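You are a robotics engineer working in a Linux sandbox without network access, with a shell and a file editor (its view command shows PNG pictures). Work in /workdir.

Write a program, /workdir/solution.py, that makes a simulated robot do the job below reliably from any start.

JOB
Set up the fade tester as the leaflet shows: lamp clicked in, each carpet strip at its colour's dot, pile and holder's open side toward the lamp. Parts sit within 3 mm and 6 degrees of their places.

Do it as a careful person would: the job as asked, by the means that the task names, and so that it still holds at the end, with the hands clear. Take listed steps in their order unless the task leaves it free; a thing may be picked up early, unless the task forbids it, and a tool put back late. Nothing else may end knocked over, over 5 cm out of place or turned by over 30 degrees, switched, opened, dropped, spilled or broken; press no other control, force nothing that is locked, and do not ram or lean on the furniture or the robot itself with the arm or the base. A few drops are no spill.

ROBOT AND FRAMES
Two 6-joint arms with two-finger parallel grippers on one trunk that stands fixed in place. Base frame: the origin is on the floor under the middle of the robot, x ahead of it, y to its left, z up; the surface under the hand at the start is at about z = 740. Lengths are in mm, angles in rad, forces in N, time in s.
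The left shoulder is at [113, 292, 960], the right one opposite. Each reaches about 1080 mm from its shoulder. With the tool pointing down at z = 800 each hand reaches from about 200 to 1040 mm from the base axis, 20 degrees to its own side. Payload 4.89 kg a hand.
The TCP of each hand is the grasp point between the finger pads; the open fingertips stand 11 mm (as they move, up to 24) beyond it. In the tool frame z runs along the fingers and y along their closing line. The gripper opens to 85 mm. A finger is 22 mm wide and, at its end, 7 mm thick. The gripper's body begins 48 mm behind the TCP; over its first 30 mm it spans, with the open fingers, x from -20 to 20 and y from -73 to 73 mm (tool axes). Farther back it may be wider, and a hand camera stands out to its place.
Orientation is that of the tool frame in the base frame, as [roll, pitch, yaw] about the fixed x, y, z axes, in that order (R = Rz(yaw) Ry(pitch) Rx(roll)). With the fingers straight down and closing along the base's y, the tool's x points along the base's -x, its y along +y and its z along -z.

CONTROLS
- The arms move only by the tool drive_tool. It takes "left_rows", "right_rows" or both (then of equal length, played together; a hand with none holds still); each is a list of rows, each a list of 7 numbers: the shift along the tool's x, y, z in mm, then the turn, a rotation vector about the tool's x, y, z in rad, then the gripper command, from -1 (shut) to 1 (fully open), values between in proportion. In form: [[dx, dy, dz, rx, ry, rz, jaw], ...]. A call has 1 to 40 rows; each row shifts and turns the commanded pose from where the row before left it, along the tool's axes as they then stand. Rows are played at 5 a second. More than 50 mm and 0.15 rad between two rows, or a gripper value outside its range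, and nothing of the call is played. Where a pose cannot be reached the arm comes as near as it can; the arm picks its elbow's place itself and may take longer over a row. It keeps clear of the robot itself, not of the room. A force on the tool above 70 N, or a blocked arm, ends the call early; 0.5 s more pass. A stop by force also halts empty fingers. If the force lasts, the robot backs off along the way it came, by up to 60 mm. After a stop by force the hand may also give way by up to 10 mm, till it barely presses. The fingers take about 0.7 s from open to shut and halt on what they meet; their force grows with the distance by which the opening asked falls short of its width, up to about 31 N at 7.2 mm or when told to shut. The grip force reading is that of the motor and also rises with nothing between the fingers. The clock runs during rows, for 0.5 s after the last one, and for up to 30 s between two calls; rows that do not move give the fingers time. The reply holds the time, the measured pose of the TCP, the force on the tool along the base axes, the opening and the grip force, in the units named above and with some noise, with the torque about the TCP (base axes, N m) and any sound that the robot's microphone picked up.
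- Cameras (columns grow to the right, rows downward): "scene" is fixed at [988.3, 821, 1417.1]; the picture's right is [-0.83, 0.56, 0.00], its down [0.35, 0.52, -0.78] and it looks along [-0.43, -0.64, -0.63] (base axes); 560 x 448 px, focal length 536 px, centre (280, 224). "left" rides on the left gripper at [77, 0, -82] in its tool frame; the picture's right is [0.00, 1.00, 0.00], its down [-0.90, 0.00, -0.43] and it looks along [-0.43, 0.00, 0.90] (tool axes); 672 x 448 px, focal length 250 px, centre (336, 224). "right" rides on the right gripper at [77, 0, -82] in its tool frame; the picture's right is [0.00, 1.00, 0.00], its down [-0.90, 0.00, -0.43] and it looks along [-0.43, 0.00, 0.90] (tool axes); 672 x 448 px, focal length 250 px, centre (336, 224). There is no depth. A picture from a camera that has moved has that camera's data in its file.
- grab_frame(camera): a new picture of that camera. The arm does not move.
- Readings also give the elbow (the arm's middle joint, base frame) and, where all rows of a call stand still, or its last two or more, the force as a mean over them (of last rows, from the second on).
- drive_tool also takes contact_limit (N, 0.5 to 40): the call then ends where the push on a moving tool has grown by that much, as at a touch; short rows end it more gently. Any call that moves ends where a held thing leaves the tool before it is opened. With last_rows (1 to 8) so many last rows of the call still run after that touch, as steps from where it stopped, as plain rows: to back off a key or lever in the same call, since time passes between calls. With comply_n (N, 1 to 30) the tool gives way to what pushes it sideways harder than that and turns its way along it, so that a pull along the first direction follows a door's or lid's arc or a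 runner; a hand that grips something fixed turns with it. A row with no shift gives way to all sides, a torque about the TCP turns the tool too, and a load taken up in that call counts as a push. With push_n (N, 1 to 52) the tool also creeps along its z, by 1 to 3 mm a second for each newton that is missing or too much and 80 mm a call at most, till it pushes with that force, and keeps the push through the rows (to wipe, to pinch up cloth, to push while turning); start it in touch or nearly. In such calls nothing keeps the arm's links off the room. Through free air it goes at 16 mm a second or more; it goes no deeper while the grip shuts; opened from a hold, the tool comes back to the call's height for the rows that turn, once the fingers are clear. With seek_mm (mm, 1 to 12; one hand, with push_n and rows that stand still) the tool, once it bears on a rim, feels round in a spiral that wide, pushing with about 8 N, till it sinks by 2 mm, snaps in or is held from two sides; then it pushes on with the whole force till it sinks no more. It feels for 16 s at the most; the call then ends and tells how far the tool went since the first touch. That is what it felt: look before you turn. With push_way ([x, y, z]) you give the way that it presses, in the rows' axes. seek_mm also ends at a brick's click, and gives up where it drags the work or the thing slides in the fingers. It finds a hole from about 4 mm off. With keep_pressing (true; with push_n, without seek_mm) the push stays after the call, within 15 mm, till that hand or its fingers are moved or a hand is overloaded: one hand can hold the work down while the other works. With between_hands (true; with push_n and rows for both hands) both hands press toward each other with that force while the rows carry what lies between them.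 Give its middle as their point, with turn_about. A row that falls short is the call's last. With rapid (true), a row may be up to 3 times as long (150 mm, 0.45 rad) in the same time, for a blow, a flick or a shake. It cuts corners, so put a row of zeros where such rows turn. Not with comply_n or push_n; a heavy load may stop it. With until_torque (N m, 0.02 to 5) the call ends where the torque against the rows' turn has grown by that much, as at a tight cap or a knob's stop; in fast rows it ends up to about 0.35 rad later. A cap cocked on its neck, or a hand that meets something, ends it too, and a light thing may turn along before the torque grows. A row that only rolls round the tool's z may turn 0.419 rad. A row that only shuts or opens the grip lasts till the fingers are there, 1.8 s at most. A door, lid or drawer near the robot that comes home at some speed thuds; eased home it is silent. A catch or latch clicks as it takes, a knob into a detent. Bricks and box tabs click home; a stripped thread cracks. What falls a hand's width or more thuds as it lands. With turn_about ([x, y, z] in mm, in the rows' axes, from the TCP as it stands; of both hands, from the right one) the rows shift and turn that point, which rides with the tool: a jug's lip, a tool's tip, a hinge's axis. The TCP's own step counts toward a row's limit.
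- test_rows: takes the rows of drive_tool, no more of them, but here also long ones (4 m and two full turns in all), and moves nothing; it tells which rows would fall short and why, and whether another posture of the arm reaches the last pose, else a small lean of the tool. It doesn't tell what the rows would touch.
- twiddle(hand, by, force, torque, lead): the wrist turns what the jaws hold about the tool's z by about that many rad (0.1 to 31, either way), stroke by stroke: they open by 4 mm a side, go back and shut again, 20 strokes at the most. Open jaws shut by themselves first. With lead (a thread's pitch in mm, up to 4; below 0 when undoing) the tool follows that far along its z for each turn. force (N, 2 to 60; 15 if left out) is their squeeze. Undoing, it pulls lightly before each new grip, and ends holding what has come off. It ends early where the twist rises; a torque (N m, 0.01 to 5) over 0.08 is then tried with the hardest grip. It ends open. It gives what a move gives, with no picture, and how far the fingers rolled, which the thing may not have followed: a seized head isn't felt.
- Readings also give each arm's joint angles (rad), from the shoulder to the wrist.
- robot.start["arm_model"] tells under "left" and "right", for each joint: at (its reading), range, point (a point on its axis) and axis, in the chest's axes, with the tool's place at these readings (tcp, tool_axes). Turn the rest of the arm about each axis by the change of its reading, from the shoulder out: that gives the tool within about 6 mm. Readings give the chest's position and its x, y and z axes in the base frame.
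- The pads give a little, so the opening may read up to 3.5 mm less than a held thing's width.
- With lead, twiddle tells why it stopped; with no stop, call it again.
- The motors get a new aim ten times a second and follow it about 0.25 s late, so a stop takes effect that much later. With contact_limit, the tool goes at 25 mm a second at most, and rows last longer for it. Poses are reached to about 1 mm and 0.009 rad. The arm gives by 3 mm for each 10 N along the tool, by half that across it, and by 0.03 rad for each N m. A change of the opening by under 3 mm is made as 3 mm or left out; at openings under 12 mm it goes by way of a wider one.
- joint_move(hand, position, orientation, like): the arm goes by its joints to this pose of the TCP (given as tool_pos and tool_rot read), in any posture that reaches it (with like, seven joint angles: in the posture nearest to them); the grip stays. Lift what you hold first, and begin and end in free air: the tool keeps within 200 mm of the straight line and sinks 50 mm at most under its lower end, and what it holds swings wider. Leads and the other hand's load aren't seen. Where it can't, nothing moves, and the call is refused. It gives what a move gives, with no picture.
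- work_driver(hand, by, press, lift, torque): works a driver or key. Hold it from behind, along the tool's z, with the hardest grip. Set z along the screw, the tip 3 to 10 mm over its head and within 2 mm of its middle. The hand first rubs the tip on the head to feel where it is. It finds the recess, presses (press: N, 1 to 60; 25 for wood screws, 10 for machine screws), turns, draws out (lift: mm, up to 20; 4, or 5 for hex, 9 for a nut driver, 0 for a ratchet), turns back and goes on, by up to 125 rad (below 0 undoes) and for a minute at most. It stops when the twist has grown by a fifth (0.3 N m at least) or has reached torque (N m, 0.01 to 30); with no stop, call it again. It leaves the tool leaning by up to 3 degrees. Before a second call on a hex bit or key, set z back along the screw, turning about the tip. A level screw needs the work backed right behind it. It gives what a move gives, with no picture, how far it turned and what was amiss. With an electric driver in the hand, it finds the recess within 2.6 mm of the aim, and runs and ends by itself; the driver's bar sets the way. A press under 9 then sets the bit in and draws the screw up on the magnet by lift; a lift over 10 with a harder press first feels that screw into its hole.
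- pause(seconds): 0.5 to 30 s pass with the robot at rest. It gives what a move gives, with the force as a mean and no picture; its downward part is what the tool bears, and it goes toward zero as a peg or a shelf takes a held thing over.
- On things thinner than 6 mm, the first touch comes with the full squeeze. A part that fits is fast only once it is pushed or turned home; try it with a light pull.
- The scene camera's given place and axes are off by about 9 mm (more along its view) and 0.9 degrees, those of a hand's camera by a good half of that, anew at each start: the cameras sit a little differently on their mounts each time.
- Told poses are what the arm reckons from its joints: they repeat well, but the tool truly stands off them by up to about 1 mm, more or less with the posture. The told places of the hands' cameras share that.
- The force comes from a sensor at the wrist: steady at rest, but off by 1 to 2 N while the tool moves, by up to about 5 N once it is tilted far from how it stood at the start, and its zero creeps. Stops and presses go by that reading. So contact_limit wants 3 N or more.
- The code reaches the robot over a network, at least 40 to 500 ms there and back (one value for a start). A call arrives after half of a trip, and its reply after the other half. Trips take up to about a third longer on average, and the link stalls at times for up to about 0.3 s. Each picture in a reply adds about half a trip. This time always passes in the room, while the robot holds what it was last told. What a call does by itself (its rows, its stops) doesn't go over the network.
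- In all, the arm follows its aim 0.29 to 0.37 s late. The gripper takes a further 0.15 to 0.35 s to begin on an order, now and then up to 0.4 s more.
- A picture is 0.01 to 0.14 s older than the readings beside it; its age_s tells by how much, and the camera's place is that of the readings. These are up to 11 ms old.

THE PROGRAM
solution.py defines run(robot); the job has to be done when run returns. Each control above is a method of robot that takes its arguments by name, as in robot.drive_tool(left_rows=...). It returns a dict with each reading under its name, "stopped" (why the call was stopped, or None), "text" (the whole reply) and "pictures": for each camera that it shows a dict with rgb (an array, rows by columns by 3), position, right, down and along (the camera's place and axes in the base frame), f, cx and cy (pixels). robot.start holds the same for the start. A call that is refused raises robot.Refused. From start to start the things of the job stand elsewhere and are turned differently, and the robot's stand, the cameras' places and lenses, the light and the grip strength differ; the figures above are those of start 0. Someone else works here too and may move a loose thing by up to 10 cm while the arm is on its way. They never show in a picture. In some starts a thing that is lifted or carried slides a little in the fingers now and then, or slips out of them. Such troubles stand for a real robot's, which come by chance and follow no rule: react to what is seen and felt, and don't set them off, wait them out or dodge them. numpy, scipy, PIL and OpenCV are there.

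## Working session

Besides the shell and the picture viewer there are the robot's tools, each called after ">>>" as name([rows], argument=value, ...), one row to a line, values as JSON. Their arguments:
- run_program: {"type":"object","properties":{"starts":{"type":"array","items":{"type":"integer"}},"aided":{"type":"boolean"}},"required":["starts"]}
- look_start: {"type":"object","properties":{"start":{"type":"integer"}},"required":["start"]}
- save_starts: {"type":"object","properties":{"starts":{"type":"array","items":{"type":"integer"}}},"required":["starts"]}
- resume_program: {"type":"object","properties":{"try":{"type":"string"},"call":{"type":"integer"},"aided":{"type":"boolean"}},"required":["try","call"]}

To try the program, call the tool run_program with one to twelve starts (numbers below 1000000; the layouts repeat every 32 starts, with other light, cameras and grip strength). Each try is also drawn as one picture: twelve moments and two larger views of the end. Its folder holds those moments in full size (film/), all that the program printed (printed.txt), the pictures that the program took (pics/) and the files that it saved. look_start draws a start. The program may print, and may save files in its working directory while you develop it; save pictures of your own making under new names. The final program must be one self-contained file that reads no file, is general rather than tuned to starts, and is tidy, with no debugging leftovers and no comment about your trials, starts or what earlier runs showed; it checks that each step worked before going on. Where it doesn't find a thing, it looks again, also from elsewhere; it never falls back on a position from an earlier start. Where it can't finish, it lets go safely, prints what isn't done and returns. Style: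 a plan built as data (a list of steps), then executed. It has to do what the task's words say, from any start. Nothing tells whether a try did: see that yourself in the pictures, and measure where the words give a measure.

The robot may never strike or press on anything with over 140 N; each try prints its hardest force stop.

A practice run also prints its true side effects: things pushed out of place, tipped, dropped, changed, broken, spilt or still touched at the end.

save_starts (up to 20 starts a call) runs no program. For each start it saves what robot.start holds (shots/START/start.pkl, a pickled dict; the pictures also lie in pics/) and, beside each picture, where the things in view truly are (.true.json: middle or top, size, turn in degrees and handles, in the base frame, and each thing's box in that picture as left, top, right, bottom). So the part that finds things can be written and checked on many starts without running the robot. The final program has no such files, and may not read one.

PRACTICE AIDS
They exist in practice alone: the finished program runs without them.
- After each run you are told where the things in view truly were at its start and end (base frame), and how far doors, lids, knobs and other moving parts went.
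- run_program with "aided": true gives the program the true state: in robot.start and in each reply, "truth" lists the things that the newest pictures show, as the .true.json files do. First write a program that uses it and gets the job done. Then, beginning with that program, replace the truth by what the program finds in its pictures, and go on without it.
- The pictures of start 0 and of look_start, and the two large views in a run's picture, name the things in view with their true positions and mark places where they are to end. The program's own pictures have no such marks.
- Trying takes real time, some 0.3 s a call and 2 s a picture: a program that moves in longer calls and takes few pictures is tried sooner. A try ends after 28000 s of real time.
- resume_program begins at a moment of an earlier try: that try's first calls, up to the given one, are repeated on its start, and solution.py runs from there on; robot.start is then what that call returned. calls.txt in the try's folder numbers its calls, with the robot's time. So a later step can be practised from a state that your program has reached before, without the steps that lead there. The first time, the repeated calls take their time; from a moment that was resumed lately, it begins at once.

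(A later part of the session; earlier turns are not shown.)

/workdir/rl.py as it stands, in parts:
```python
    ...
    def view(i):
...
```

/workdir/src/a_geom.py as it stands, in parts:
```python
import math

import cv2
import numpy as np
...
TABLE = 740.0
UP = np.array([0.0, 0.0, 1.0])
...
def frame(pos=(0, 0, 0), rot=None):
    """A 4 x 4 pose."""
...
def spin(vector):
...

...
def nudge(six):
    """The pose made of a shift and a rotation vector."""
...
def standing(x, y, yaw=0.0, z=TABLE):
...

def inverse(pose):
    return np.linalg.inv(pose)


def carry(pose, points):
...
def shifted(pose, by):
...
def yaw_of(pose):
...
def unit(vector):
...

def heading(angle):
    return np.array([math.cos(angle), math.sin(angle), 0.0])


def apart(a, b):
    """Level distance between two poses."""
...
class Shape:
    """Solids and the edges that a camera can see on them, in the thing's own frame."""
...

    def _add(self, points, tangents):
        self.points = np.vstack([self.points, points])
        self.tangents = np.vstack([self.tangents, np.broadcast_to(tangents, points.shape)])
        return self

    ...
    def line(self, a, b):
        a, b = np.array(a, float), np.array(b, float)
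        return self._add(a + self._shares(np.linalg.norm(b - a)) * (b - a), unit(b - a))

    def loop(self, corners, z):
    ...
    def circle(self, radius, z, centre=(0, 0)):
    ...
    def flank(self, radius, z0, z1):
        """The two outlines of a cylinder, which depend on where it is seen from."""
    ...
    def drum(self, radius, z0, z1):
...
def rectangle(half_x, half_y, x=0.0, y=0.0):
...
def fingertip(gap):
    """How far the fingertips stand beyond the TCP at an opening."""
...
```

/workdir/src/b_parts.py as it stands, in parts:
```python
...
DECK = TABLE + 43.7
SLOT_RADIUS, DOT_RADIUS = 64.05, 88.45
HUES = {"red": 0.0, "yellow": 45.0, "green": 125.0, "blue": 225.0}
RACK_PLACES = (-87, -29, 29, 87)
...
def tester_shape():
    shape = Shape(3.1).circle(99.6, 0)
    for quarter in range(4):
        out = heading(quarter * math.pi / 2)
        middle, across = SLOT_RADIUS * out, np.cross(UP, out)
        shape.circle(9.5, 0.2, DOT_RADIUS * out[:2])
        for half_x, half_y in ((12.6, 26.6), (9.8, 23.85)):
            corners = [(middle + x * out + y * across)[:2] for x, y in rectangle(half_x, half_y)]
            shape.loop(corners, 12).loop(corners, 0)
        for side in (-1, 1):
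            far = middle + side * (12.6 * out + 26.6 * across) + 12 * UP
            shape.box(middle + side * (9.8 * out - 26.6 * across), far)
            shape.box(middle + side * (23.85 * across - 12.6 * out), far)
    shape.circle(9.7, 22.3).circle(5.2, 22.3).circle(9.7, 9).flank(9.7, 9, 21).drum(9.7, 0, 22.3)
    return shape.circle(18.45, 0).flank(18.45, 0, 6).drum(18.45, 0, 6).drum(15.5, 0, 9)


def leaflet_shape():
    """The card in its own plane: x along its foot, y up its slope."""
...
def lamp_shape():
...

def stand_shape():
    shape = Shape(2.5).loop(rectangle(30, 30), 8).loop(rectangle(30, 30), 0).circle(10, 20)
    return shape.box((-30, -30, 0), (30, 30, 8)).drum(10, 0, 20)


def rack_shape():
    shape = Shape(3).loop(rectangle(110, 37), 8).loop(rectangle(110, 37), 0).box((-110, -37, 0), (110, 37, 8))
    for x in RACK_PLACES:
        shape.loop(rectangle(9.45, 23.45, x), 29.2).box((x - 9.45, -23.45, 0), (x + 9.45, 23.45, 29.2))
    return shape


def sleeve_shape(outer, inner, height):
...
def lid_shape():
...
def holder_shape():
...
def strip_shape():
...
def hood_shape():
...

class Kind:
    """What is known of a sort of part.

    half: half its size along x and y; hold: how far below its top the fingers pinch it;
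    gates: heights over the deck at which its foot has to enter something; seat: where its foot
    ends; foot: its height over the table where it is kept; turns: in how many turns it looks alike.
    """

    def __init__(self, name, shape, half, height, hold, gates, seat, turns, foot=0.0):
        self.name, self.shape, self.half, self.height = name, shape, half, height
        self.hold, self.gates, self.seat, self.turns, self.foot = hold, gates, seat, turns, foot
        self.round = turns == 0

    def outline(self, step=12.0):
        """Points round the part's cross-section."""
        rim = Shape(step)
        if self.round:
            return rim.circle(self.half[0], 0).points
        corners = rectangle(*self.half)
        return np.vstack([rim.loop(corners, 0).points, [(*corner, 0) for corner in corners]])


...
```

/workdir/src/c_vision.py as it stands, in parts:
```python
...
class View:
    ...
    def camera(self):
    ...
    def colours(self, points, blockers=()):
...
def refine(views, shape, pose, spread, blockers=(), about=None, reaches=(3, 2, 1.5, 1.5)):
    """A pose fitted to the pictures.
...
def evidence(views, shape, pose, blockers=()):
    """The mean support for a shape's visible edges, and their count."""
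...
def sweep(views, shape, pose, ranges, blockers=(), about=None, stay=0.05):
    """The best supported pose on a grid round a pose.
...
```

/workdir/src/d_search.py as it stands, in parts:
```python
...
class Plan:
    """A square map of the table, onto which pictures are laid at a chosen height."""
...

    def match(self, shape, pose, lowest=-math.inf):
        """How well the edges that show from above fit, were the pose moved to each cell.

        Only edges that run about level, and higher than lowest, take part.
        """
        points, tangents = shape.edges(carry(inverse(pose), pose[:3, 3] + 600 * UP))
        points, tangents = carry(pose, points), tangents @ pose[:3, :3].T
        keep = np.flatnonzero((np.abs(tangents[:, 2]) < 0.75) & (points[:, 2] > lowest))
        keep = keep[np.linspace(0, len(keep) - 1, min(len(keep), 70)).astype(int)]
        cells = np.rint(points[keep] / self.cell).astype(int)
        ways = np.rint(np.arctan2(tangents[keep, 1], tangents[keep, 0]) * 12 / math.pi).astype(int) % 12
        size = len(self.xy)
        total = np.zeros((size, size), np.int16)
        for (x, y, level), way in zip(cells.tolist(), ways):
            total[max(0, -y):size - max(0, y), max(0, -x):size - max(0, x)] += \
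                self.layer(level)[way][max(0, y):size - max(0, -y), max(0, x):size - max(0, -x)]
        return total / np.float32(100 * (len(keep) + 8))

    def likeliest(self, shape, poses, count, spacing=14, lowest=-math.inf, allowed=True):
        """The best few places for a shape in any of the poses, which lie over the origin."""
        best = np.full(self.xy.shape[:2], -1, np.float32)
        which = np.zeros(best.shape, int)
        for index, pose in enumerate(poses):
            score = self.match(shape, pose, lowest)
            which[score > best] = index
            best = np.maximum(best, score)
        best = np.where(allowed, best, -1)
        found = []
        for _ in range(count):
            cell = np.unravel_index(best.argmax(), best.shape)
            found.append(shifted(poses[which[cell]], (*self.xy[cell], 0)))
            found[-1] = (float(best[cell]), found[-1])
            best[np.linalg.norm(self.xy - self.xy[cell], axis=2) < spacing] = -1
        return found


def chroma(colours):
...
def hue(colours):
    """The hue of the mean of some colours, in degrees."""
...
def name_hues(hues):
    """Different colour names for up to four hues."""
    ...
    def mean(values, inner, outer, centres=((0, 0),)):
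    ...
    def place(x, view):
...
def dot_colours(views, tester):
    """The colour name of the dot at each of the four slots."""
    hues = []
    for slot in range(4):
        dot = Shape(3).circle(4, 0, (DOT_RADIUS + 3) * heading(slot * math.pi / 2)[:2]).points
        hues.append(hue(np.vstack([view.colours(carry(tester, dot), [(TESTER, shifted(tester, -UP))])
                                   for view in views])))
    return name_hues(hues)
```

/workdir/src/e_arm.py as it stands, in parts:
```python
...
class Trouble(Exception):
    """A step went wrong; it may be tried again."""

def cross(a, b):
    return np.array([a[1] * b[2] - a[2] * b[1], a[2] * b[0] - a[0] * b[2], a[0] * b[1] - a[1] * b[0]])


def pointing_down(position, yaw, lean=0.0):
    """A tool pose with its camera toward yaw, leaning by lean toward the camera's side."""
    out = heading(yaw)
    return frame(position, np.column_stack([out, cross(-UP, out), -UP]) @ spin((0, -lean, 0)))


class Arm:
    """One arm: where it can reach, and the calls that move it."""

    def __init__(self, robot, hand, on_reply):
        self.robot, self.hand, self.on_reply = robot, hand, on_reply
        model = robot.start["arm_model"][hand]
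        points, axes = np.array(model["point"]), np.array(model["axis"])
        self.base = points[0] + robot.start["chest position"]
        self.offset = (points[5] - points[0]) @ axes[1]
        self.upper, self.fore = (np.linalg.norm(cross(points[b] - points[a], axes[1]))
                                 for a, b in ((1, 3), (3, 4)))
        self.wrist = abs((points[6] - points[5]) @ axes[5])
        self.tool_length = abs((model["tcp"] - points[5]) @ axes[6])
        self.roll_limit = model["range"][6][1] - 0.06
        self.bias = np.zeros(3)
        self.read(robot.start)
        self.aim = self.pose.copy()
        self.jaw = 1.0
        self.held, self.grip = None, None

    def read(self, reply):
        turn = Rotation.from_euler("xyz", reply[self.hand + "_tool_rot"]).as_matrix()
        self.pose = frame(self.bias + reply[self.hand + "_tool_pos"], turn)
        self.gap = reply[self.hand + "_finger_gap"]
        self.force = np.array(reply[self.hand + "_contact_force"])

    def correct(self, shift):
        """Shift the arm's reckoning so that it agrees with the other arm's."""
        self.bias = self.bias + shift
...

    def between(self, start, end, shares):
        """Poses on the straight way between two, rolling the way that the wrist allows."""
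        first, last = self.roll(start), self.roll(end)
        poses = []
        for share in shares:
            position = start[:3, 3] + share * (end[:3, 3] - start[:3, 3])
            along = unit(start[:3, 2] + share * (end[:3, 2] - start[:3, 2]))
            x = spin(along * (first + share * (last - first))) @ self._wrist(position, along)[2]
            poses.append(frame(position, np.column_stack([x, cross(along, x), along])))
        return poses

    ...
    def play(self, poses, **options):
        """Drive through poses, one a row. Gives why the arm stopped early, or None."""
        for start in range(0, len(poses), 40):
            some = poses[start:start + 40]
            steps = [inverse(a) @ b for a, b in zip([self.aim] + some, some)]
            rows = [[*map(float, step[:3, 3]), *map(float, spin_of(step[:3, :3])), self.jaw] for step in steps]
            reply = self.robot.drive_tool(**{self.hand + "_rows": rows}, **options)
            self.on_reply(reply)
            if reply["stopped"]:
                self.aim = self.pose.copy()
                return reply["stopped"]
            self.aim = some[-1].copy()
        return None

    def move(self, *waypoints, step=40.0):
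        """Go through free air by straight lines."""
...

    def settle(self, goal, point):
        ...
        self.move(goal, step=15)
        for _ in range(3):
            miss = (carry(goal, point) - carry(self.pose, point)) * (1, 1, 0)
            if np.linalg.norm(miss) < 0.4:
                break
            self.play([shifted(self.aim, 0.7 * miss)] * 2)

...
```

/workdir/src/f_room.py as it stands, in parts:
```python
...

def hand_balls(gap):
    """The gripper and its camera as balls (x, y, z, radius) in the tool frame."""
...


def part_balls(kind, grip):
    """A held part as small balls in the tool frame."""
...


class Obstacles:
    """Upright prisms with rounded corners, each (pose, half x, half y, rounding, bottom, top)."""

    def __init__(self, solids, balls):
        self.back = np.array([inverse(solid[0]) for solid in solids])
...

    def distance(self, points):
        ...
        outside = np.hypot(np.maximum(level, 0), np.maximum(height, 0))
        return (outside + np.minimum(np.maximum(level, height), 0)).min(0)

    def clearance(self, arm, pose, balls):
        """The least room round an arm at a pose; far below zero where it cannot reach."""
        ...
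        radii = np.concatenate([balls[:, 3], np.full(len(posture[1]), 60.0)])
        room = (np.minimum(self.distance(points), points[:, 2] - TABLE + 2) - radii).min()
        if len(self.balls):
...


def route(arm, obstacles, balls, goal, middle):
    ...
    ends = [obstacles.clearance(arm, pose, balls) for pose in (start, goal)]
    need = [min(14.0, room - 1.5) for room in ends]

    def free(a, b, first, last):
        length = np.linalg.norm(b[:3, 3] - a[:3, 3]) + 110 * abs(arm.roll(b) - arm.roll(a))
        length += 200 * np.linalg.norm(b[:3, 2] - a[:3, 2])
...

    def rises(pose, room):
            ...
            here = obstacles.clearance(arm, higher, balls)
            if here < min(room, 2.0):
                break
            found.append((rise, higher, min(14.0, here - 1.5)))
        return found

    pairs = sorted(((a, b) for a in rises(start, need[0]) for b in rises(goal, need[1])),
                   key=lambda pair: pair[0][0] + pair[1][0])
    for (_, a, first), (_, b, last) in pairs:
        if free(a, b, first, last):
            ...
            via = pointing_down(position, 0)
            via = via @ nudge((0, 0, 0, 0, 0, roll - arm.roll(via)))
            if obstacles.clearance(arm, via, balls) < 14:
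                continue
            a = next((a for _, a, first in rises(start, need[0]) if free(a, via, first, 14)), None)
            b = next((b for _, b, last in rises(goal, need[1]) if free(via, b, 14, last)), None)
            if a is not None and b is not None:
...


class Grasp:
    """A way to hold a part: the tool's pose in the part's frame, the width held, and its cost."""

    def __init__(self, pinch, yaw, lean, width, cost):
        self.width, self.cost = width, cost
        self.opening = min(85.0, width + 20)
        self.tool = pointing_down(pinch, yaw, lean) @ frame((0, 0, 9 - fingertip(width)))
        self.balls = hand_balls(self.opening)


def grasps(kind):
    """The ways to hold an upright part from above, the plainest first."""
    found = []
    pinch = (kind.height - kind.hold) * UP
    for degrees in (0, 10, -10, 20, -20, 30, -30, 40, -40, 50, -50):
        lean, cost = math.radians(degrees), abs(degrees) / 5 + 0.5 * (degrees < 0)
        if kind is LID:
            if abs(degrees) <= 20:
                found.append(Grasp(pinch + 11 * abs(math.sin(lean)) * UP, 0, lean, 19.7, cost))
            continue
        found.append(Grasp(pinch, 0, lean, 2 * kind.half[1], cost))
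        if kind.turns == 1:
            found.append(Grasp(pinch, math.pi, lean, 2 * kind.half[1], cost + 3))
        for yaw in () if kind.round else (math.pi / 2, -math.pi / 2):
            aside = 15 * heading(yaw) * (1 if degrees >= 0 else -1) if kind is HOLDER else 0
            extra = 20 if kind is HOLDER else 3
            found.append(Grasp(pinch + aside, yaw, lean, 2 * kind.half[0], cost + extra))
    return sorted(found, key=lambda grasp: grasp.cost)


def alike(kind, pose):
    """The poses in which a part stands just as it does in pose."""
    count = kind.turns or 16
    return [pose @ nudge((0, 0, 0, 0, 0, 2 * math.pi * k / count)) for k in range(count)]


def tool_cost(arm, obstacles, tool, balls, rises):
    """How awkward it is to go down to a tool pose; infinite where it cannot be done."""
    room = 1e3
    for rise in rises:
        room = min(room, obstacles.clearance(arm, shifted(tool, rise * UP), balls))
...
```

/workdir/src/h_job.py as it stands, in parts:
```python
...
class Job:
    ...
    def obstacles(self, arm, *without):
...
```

View /workdir/view/ov.png

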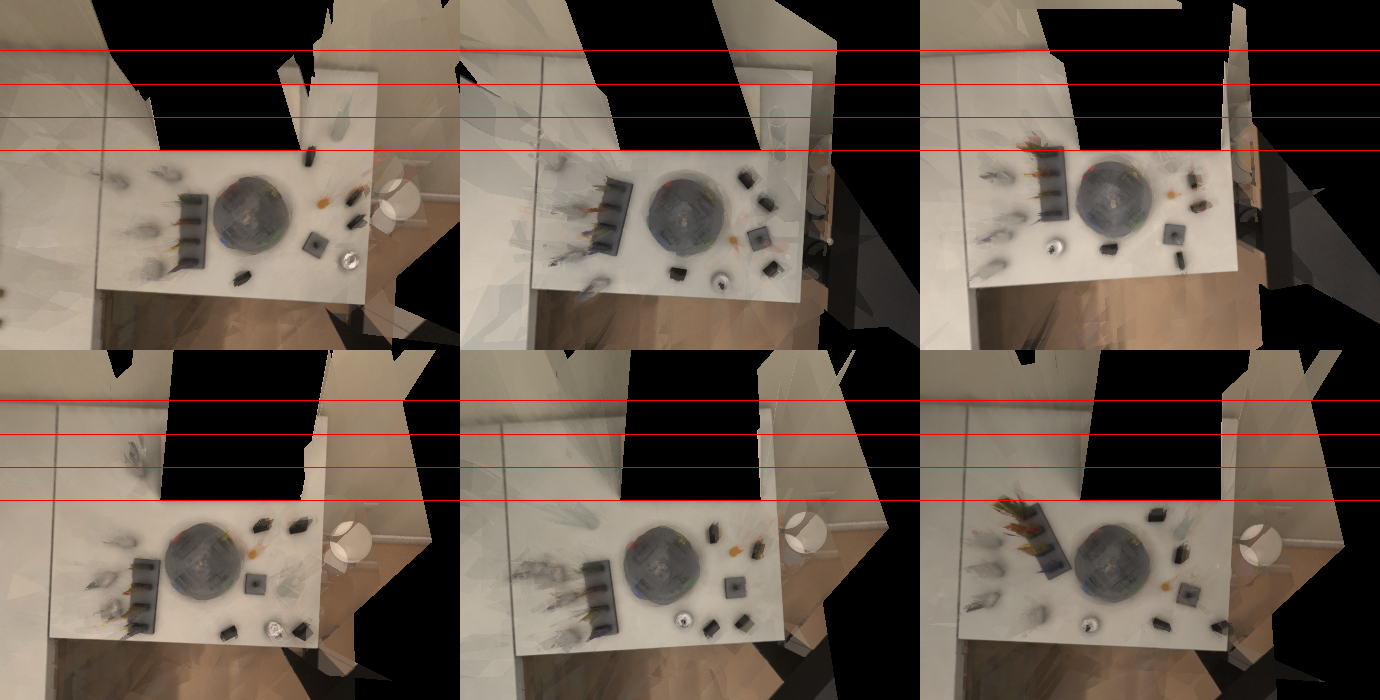

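```bash
cd /workdir
python3 - <<'E'
p='src/a_geom.py';s=open(p).read()
s=s.replace("import math\n\nimport cv2","import functools\nimport math\nfrom collections import Counter, namedtuple\n\nimport cv2")
s=s.replace('''def inverse(pose):''','''def turned(x=0.0, y=0.0, z=0.0):
    return frame(rot=spin((x, y, z)))


def inverse(pose):''')
s=s.replace('''def heading(angle):''','''def cross(a, b):
    return np.array([a[1] * b[2] - a[2] * b[1], a[2] * b[0] - a[0] * b[2], a[0] * b[1] - a[1] * b[0]])


def heading(angle):''')
open(p,'w').write(s)

p='src/b_parts.py';s=open(p).read()
s=s.replace('HUES = {"red": 0.0, "yellow": 45.0, "green": 125.0, "blue": 225.0}','HUES = {"red": 3.0, "blue": 230.0, "green": 100.0, "yellow": 42.0}')
s=s.replace("return shape.circle(18.45, 0).flank(18.45, 0, 6).drum(18.45, 0, 6).drum(15.5, 0, 9)","shape.circle(18.45, 0).flank(18.45, 0, 6).drum(18.45, 0, 6).drum(15.5, 0, 9)\n    return shape.drum(103, TABLE - DECK, -2)")
s=s[:s.index('def stand_shape')]+s[s.index('def rack_shape'):]
s=s[:s.index('class Kind')]+'''# Solids are upright prisms with rounded corners: (half x, half y, rounding, bottom, top).

def tester_solids(pose):
    slots = [(pose @ turned(z=k * math.pi / 2) @ frame((SLOT_RADIUS, 0, 0)), 12.6, 26.6, 0, 0, 12) for k in range(4)]
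    return [(pose, 0, 0, 104, -60, 0), (pose, 0, 0, 18.5, 0, 9), (pose, 0, 0, 9.7, 0, 22.3), *slots]


def rack_solids(pose):
    return [(pose, 110, 37, 0, 0, 8)] + [(pose @ frame((x, 0, 0)), 9.5, 23.5, 0, 0, 29) for x in RACK_PLACES]


def stand_solids(pose):
    return [(pose, 0, 0, 40, 0, 8), (pose, 0, 0, 10, 0, 20)]


def leaflet_solids(pose):
    """The card, and the wall that it stands before."""
    wall = standing(pose[0, 3], pose[1, 3], yaw_of(pose)) @ frame((0, 330, 0))
    return [(pose @ frame((0, 153, 0)), 212, 156, 0, -25, 2), (wall, 2000, 100, 0, -100, 2000)]


class Kind:
    """What is known of a sort of part.

    hold: how far below its top the fingers pinch it; gates: heights over the deck at which its
    foot has to enter something; seat: where its foot ends; turns: in how many turns about its z it
    is alike (0 if round); sure: the evidence that it takes to believe in it; foot: its height over
    the table where it is kept; reversible: whether it is alike at both ends.
    """

    def __init__(self, name, shape, solids, hold, gates, seat, turns, sure, foot=0.0, reversible=False):
        self.name, self.shape, self.solids = name, shape, solids
        self.hold, self.gates, self.seat, self.turns = hold, gates, seat, turns
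        self.sure, self.foot, self.reversible, self.round = sure, foot, reversible, turns == 0
        self.height = max(solid[4] for solid in solids)
        self.centre = self.height / 2 * UP
        hull = Shape(12)
        for half_x, half_y, radius, bottom, top in solids:
            for z in np.linspace(bottom, top, 2 + int((top - bottom) // 30)):
                if radius:
                    hull.circle(radius, z)
                else:
                    corners = rectangle(half_x, half_y)
                    hull.loop(corners, z).add(np.array([(*corner, z) for corner in corners]), UP)
        self.hull = hull.points

    def flip(self, x=0, y=0, z=0):
        """Half turns about the part's middle."""
        return frame(self.centre) @ turned(*(math.pi * np.array([x, y, z]))) @ frame(-self.centre)

    def mistakes(self):
        """The flips that leave the outline as it is, yet matter."""
        flips = [] if self.reversible else [self.flip(y=1)]
        if self.turns == 1:
            flips += [self.flip(z=1)] + [self.flip(x=1)] * (not self.reversible)
        return flips

    def alike(self, pose):
        """The poses in which a part stands just as it does in pose."""
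        if self.round and abs(pose[2, 2]) < 0.97:
            pose = pose @ turned(z=math.atan2(pose[2, 1], pose[2, 0]))
        count = self.turns or 16
        return [pose @ turned(z=2 * math.pi * k / count) for k in range(count)]

    def resting(self, up, yaw, floor=TABLE):
        """The pose over the origin in which the part's direction up points up."""
        axis = cross(up, UP)
        axis = unit(axis) if np.linalg.norm(axis) > 1e-6 else np.array([1.0, 0.0, 0.0])
        pose = turned(z=yaw) @ turned(*(axis * math.acos(np.clip(up[2], -1, 1)))) @ frame(-self.centre)
        return shifted(pose, (floor - self.lowest(pose)) * UP)

    def sides(self):
        """The directions that point up when the part lies on a side."""
        return [heading(k * math.pi / 2) for k in {0: (0,), 1: (0, 2, 1, 3), 2: (0, 1)}[self.turns]]

    def lowest(self, pose):
        return float(carry(pose, self.hull)[:, 2].min())


LAMP = Kind("lamp tube", lamp_shape(), [(0, 0, 4.5, 0, 12), (0, 0, 7.5, 12, 103)],
            hold=10, gates=(22.3,), seat=10.8, turns=0, sure=0.22, foot=8)
AMBER = Kind("amber sleeve", sleeve_shape(13.4, 10.5, 110), [(0, 0, 13.5, 0, 110)],
             hold=16, gates=(114, 22.3), seat=9.3, turns=0, sure=0.24, reversible=True)
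CLEAR = Kind("clear sleeve", sleeve_shape(22, 19.2, 125), [(0, 0, 22, 0, 125)],
             hold=16, gates=(119.3, 9), seat=0.0, turns=0, sure=0.19, reversible=True)
LID = Kind("lamp lid", lid_shape(), [(0, 0, 26, 0, 18.7), (0, 0, 9.85, 18.7, 32)],
           hold=1.5, gates=(125,), seat=115.0, turns=0, sure=0.3)
HOLDER = Kind("holder", holder_shape(), [(9, 23, 0, 0, 66)],
              hold=9, gates=(12,), seat=-0.7, turns=1, sure=0.2)
STRIP = Kind("strip", strip_shape(), [(5.5, 19.5, 0, 0, 95)],
             hold=12, gates=(65.3,), seat=14.0, turns=1, sure=0.22, foot=8, reversible=True)
HOOD = Kind("hood", hood_shape(), [(9, 23, 0, 0, 28.7)],
            hold=10, gates=(109,), seat=83.0, turns=2, sure=0.34)
TESTER, LEAFLET, RACK = tester_shape(), leaflet_shape(), rack_shape()


class Part:
    """One of the things to be fitted. While it is lost, pose tells where it was last."""

    def __init__(self, kind, pose, colour=None, lost=False):
        self.kind, self.pose, self.colour, self.lost = kind, pose, colour, lost
        self.seated, self.slot = False, None
        self.confirmed = False

    @property
    def name(self):
        return f"{self.colour} {self.kind.name}" if self.colour else self.kind.name

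    @property
    def middle(self):
        return carry(self.pose, self.kind.centre)

    @property
    def solids(self):
        return [(self.pose, *solid) for solid in self.kind.solids]

    def lose(self):
        self.lost, self.seated, self.slot = True, False, None

'''
open(p,'w').write(s)
p='src/a_geom.py';s=open(p).read();s=s.replace("def _add(","def add(").replace("self._add(","self.add(");open(p,'w').write(s)

p='src/d_search.py';s=open(p).read()
s=s.replace('''            found.append(shifted(poses[which[cell]], (*self.xy[cell], 0)))
            found[-1] = (float(best[cell]), found[-1])
''','''            found.append((float(best[cell]), shifted(poses[which[cell]], (*self.xy[cell], 0))))
''').replace(", lowest=-math.inf, allowed=True):",", lowest=-math.inf):").replace("        best = np.where(allowed, best, -1)\n","")
s=s.replace("[(TESTER, shifted(tester, -UP))])\n                                   for view in views])))","[(TESTER, tester)]) for view in views])))")
s=s.rstrip()+'''


def find_fixture(plan, shape, poses, spread, ranges):
    """The pose of something large that stays where it is, or None."""
    fits = [refine(plan.views, shape, sweep(plan.views, shape, pose, ranges, stay=0), spread, reaches=(5, 3, 2, 1.5))
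            for _, pose in plan.likeliest(shape, poses, 3, spacing=30)]
    value, pose = max(((evidence(plan.views, shape, pose)[0], pose) for pose in fits), key=lambda entry: entry[0])
    return pose if value > 0.27 else None


def strip_colours(views, pose, blockers):
    """The colours that show where a strip's pile should be, and those where its backing should be."""
    y, z = (values.ravel() for values in np.meshgrid(np.linspace(-14, 14, 6), np.linspace(8, 87, 12)))
    faces = [((-1, 0, 0), (-6, y, z)), ((0, 1, 0), (-2, 19.6, z[::6])), ((0, -1, 0), (-2, -19.6, z[::6])),
             ((0, 0, 1), (-2, y[:12], 95.5)), ((1, 0, 0), (6.5, y, z))]
    seen = []
    for normal, places in faces:
        points = carry(pose, np.column_stack(np.broadcast_arrays(*places)))
        facing = [view for view in views if unit(view.camera[:3, 3] - points.mean(0)) @ pose[:3, :3] @ normal > 0.25]
        seen.append(np.vstack([np.zeros((0, 3))] + [view.colours(points, blockers) for view in facing]))
    return np.vstack(seen[:-1]), seen[-1]


def strip_cue(views, pose, colour, blockers):
    """From -1 to 1: how well the colours suit a strip of a colour in a pose."""
    def off_backing(colours):
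        tint = np.median(chroma(colours)) * heading(math.radians(hue(colours)))
        return np.clip(np.linalg.norm(tint - 0.28 * heading(math.radians(33))) / 0.12 - 1, -1, 1)

    pile, backing = strip_colours(views, pose, blockers)
    votes = [(len(backing), -off_backing(backing))] if len(backing) else []
    if len(pile):
        votes.append((len(pile), off_backing(pile) if colour in (None, name_hues([hue(pile)])[0]) else -1))
    return sum(count * vote for count, vote in votes) / (sum(count for count, _ in votes) + 10)


def judge(views, part, pose, blockers):
    """The evidence for a part in a pose, and the count of edge points that it rests on."""
    value, count = evidence(views, part.kind.shape, pose, blockers)
    if part.kind is STRIP:
        value += 0.06 * (strip_cue(views, pose, part.colour, blockers) - 0.5)
    return value, count


def fit_part(views, kind, pose, blockers, free=False):
    """A part's pose refined: shifted and turned on what it rests on, or, if free, in every way."""
    spread = (4, 4, 4, 0.1, 0.1, 0.1) if free else (3, 3, 0.5, 0, 0, 0.1)
    reaches = (5, 3, 2, 1.5, 1.5) if free else (3, 2, 1.5, 1.5)
    return refine(views, kind.shape, pose, spread, blockers, frame(carry(pose, kind.centre)), reaches)


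def right_way_round(views, part, pose, blockers, lead=0.0, free=False):
    """Of a fitted pose and the flips that it may be mistaken for, the one that the pictures favour."""
    poses = [pose] + [fit_part(views, part.kind, pose @ flip, blockers, free) for flip in part.kind.mistakes()]
    marks = [judge(views, part, each, blockers) for each in poses]
    merits = [(value - 0.15 + lead * (index == 0)) * count for index, (value, count) in enumerate(marks)]
    return poses[int(np.argmax(merits))]


def resting_guesses(plan, kind, ups, floors, count):
    """Where a part may lie with one of some directions up, the likeliest first."""
    found = []
    for up in ups:
        whole = 0 if kind.round and abs(up[2]) > 0.99 else 360
        poses = [kind.resting(up, yaw) for yaw in np.radians(np.arange(0, whole or 1, 10 if kind.height < 80 else 7.5))]
        found += plan.likeliest(kind.shape, [shifted(pose, floor * UP) for pose in poses for floor in floors], count)
    return [pose for _, pose in sorted(found, key=lambda entry: -entry[0])]


def slants(kind):
    """Directions spread over all the ways in which a part may lean."""
    ups = []
    for tilt in np.radians(np.arange(18, 91 if kind.reversible else 163, 18)):
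        count = 1 if kind.round else round(12 * math.sin(tilt) / kind.turns)
        ups += [math.sin(tilt) * heading(2 * math.pi * k / count / max(kind.turns, 1)) + math.cos(tilt) * UP
                for k in range(count)]
    return ups

'''
open(p,'w').write(s)

p='src/e_arm.py';s=open(p).read()
s=s[:s.index('def cross')]+s[s.index('def pointing_down'):]
s=s.replace('''class Arm:''','''def way_out(tool):
    """The steepest way up along which the open fingers leave what is between them."""
    return unit(UP - tool[2, 1] * tool[:3, 1])


class Arm:''')
s=s.replace('''        self.held, self.grip = None, None
''','''        self.held, self.grip, self.grasp = None, None, None
''')
s=s.replace('''        self.force = np.array(reply[self.hand + "_contact_force"])
''','''        self.force = np.array(reply[self.hand + "_contact_force"])
        if self.held:
            self.held.pose = self.pose @ self.grip
''')
s=s.replace('''        self.read(robot.start)
        self.aim = self.pose.copy()
        self.jaw = 1.0
        self.held, self.grip, self.grasp = None, None, None
''','''        self.held, self.grip, self.grasp = None, None, None
        self.read(robot.start)
        self.aim = self.pose.copy()
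        self.jaw = 1.0
''')
s=s.replace('''    def between(''','''    def within_reach(self, pose):
        """The pose, drawn toward the arm's base as far as needed, and rolled off the wrist's stop."""
        for _ in range(30):
            roll = self.roll(pose)
            pose = pose @ turned(z=np.clip(roll, 0.1 - self.roll_limit, self.roll_limit - 0.1) - roll)
            posture = self.posture(pose)
            if (posture and posture[0] > 0.4) or apart(pose, frame(self.base)) < 500:
                break
            pose = shifted(pose, 20 * unit((self.base - pose[:3, 3]) * (1, 1, 0)))
        return pose

    def between(''')
s=s.replace('''            if reply["stopped"]:
                self.aim = self.pose.copy()
                return reply["stopped"]
            self.aim = some[-1].copy()
        return None
''','''            stopped = reply["stopped"]
            self.aim = (self.pose if stopped else some[-1]).copy()
            if self.held and ("left the tool" in (stopped or "") or self.gap < self.grasp.width - 8):
                part, self.held = self.held, None
                part.lose()
                raise Trouble(f"the {part.name} slipped out of the fingers")
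            if stopped:
                return stopped
        return None
''')
s=s.replace("def move(self, *waypoints, step=40.0):","def move(self, *waypoints, step=45.0):")
s=s.replace('''        for _ in range(3):
            miss = (carry(goal, point) - carry(self.pose, point)) * (1, 1, 0)
            if np.linalg.norm(miss) < 0.4:
                break
''','''        for enough in (0.55, 0.8, 0.8):
            miss = (carry(goal, point) - carry(self.pose, point)) * (1, 1, 0)
            if np.linalg.norm(miss) < enough:
                break
''')
open(p,'w').write(s)

p='src/f_room.py';s=open(p).read()
s=s[:s.index('def part_balls')]+s[s.index('class Obstacles'):]
s=s.replace('''    """Upright prisms with rounded corners, each (pose, half x, half y, rounding, bottom, top)."""

    def __init__(self, solids, balls):''','''    """The table, some solids, each with its pose before it, and the other arm as balls."""

    def __init__(self, solids, balls=()):''')
s=s.replace('''        return (outside + np.minimum(np.maximum(level, height), 0)).min(0)''','''        return np.minimum((outside + np.minimum(np.maximum(level, height), 0)).min(0), points[:, 2] - TABLE + 2)''')
s=s.replace("room = (np.minimum(self.distance(points), points[:, 2] - TABLE + 2) - radii).min()","room = (self.distance(points) - radii).min()")
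s=s.replace('''            found.append((rise, higher, min(14.0, here - 1.5)))
        return found
''','''            found.append((rise, higher, min(14.0, here - 1.5)))
        best = max(entry[2] for entry in found)
        return [entry for entry in found if entry[2] >= min(best, 6.0)]
''')
s=s.replace('''    need = [min(14.0, room - 1.5) for room in ends]
''','''    need = [min(14.0, room - 1.5) for room in ends]
    if ends[1] < -5:
        return None
''')
s=s.replace('''            if here < min(room, 2.0):
                break''','''            if here < min(room, 2.0) and (here < -100 or room >= 0):
                break''')
s=s.replace('''    pairs = sorted(((a, b) for a in rises(start, need[0]) for b in rises(goal, need[1])),
                   key=lambda pair: pair[0][0] + pair[1][0])
''','''    starts, goals = rises(start, need[0]), rises(goal, need[1])
    pairs = sorted(((a, b) for a in starts for b in goals), key=lambda pair: pair[0][0] + pair[1][0])
''').replace("in rises(start, need[0]) if free","in starts if free").replace("in rises(goal, need[1]) if free","in goals if free")
s=s.replace("via = via @ nudge((0, 0, 0, 0, 0, roll - arm.roll(via)))","via = via @ turned(z=roll - arm.roll(via))")
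s=s[:s.index('class Grasp')]+'''class Grasp:
    """A way to hold a part: the tool's pose in the part's frame, the width held, and its cost.

    Only a plain grasp, from above and little leant, is good for putting a part in its place.
    """

    def __init__(self, tool, width, opening, cost, plain):
        self.tool, self.width, self.opening, self.cost, self.plain = tool, width, opening, cost, plain
        self.balls = hand_balls(opening)

    def fitted(self, kind, pose):
        """This grasp of a part in a pose, drawn back to keep the fingertips off the floor; or None."""
        tool = pose @ self.tool
        if tool[2, 2] > -0.42 or abs(tool[2, 1]) > 0.6:
            return None
        tips = carry(tool, [(x, y, fingertip(self.width)) for x, y in rectangle(11, self.width / 2 + 3)])
        short = kind.lowest(pose) + 1.5 - tips[:, 2].min()
        if short <= 0:
            return self
        tool = inverse(pose) @ shifted(tool, short * way_out(tool))
        return Grasp(tool, self.width, self.opening, self.cost, self.plain) if short < 14 else None


@functools.lru_cache
def grasps(kind):
    """The ways to hold a part by one of its ends, the plainest first."""
    found = []
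    ends = [(np.eye(4), kind.hold, 0), (kind.flip(x=1), kind.hold, 0 if kind.reversible else 4)]
    if kind.height > 60:
        ends += [(end, hold + 22, cost + 5) for end, hold, cost in ends]
    for end, hold, end_cost in ends:
        half_x, half_y, radius = kind.solids[-1 if end[2, 2] > 0 or kind is LAMP else 0][:3]
        closings = [(0, 2 * (half_y + radius), 0)] + [(math.pi, 2 * half_y, 3)] * (kind.turns == 1)
        closings += [(yaw, 2 * half_x, 4) for yaw in (math.pi / 2, -math.pi / 2) if not kind.round]
        for yaw, width, closing_cost in closings:
            for degrees in range(-70, 71, 10):
                lean, pinch = math.radians(degrees), (kind.height - hold) * UP
                if kind is LID and end[2, 2] > 0:
                    pinch = pinch + 11 * abs(math.sin(lean)) * UP
                elif kind is LID:
                    pinch = (kind.height - 9) * UP
                elif kind is LAMP and end[2, 2] < 0:
                    pinch = pinch - 10 * UP
                elif kind is HOLDER and width < 20:
                    pinch = pinch + math.copysign(15, degrees) * heading(yaw)
                tool = end @ pointing_down(pinch, yaw, lean) @ frame((0, 0, 9 - fingertip(width)))
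                plain = end_cost == 0 and abs(degrees) <= (60 if kind is LAMP else 40)
                cost = end_cost + closing_cost + abs(degrees) / 5 + 0.5 * (degrees < 0)
                found += [Grasp(tool, width, min(85, width + margin), cost + extra, plain)
                          for margin, extra in ((20, 0), (11, 3))]
    return sorted(found, key=lambda grasp: grasp.cost)


def tool_cost(arm, obstacles, tool, balls, rises):
    """How awkward it is to go down to a tool pose; infinite where it cannot be done."""
    if tool[2, 2] > -0.3:
        return math.inf
    room, out = 1e3, way_out(tool)
    for rise in rises:
        room = min(room, obstacles.clearance(arm, shifted(tool, rise * out), balls))
        if room < 1.5:
            return math.inf
    stretch = max(0.0, 0.6 - arm.posture(tool)[0])
    return 0.35 * max(0.0, 12 - room) + 0.03 * max(0.0, 40 - room) + 0.3 * abs(arm.roll(tool)) + 6 * stretch


def cheapest(options):
    """Of entries that begin with a cost, the one with the least, or None if none is finite."""
    return min((entry for entry in options if entry[0] < math.inf), key=lambda entry: entry[0], default=None)

'''
s=s.replace("def hand_balls(gap):","@functools.lru_cache(maxsize=64)\ndef hand_balls(gap):")
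open(p,'w').write(s)
E
sed -n 1,60p src/f_room.py | grep -n "rises" 
```

```text
(no output)
```

```bash
cd /workdir && ls -la . src && cat build.sh && wc -l src/*
```

```text
.:
total 292
drwxr-xr-x  9 agent agent  4096 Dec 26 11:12 .
drwxr-xr-x 22 root  root   4096 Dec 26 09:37 ..
drwxr-xr-x  2 agent agent  4096 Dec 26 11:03 __pycache__
-rwxr-xr-x  1 agent agent   322 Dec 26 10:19 build.sh
-rw-r--r--  1 agent agent   208 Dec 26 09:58 dev.py
-rw-r--r--  1 agent agent  3938 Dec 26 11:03 devhooks.py
-rw-r--r--  1 agent agent   716 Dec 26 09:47 ex1.py
-rw-r--r--  1 agent agent  1914 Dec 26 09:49 ex2.py
-rw-r--r--  1 agent agent  2377 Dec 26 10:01 ex3.py
-rw-r--r--  1 agent agent 64057 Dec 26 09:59 layouts.pkl
-rw-r--r--  1 agent agent  1741 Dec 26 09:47 lib0.py
-rw-r--r--  1 agent agent   616 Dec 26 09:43 mont.py
-rw-r--r--  1 agent agent   922 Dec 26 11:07 ov.py
-rw-r--r--  1 agent agent   974 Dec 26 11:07 ovz.py
-rw-r--r--  1 agent agent  1461 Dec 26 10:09 p_c.pkl
-rw-r--r--  1 agent agent   675 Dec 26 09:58 p_t.pkl
drwxr-xr-x  2 agent agent  4096 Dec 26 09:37 pics
-rw-r--r--  1 agent agent  2431 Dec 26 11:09 rl.py
drwxr-xr-x 19 agent agent  4096 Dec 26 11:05 runs
drwxr-xr-x 26 agent agent  4096 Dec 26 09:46 shots
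-rw-r--r--  1 agent agent 60483 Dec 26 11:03 solution.py
drwxr-xr-x  2 agent agent  4096 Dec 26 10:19 src
drwxr-xr-x  3 agent agent  4096 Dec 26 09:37 start0
-rw-r--r--  1 agent agent   610 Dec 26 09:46 t1.py
-rw-r--r--  1 agent agent   786 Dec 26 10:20 t10.py
-rw-r--r--  1 agent agent  2251 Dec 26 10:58 t11.py
-rw-r--r--  1 agent agent  1054 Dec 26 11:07 t12.py
-rw-r--r--  1 agent agent  1440 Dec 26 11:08 t13.py
-rw-r--r--  1 agent agent  2232 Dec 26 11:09 t14.py
-rw-r--r--  1 agent agent  1073 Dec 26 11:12 t15.py
-rw-r--r--  1 agent agent  1983 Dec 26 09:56 t2.py
-rw-r--r--  1 agent agent  2079 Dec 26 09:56 t3.py
-rw-r--r--  1 agent agent  5784 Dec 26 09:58 t4.py
-rw-r--r--  1 agent agent  2898 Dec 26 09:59 t5.py
-rw-r--r--  1 agent agent  1002 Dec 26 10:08 t6.py
-rw-r--r--  1 agent agent  1115 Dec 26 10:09 t7.py
-rw-r--r--  1 agent agent  2589 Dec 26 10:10 t8.py
-rw-r--r--  1 agent agent   678 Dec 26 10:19 t9.py
-rw-r--r--  1 agent agent   768 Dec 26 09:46 tab.py
drwxr-xr-x  2 agent agent  4096 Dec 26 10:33 view
-rw-r--r--  1 agent agent   291 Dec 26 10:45 x_retry.py
-rw-r--r--  1 agent agent   136 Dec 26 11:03 x_survey.py

src:
total 92
drwxr-xr-x 2 agent agent  4096 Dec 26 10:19 .
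drwxr-xr-x 9 agent agent  4096 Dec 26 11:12 ..
-rw-r--r-- 1 agent agent  6589 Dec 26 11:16 a_geom.py
-rw-r--r-- 1 agent agent  9585 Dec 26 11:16 b_parts.py
-rw-r--r-- 1 agent agent  8959 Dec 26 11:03 c_vision.py
-rw-r--r-- 1 agent agent 11530 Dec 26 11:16 d_search.py
-rw-r--r-- 1 agent agent  8693 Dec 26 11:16 e_arm.py
-rw-r--r-- 1 agent agent  8477 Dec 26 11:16 f_room.py
-rw-r--r-- 1 agent agent 14971 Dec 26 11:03 h_job.py
#!/bin/bash
cd /workdir
cat src/[a-z]_*.py > solution.py
if [ "$1" != final ]; then echo "DEV_WRAP='fit take put look_round relocate recover stand_up find_again click_lamp inspect set_down'.split()" >> solution.py; cat devhooks.py >> solution.py; [ -n "$1" ] && cat $1 >> solution.py; fi
python3 -m py_compile solution.py
  194 src/a_geom.py
  208 src/b_parts.py
  175 src/c_vision.py
  228 src/d_search.py
  179 src/e_arm.py
  167 src/f_room.py
  306 src/h_job.py
 1457 total
```

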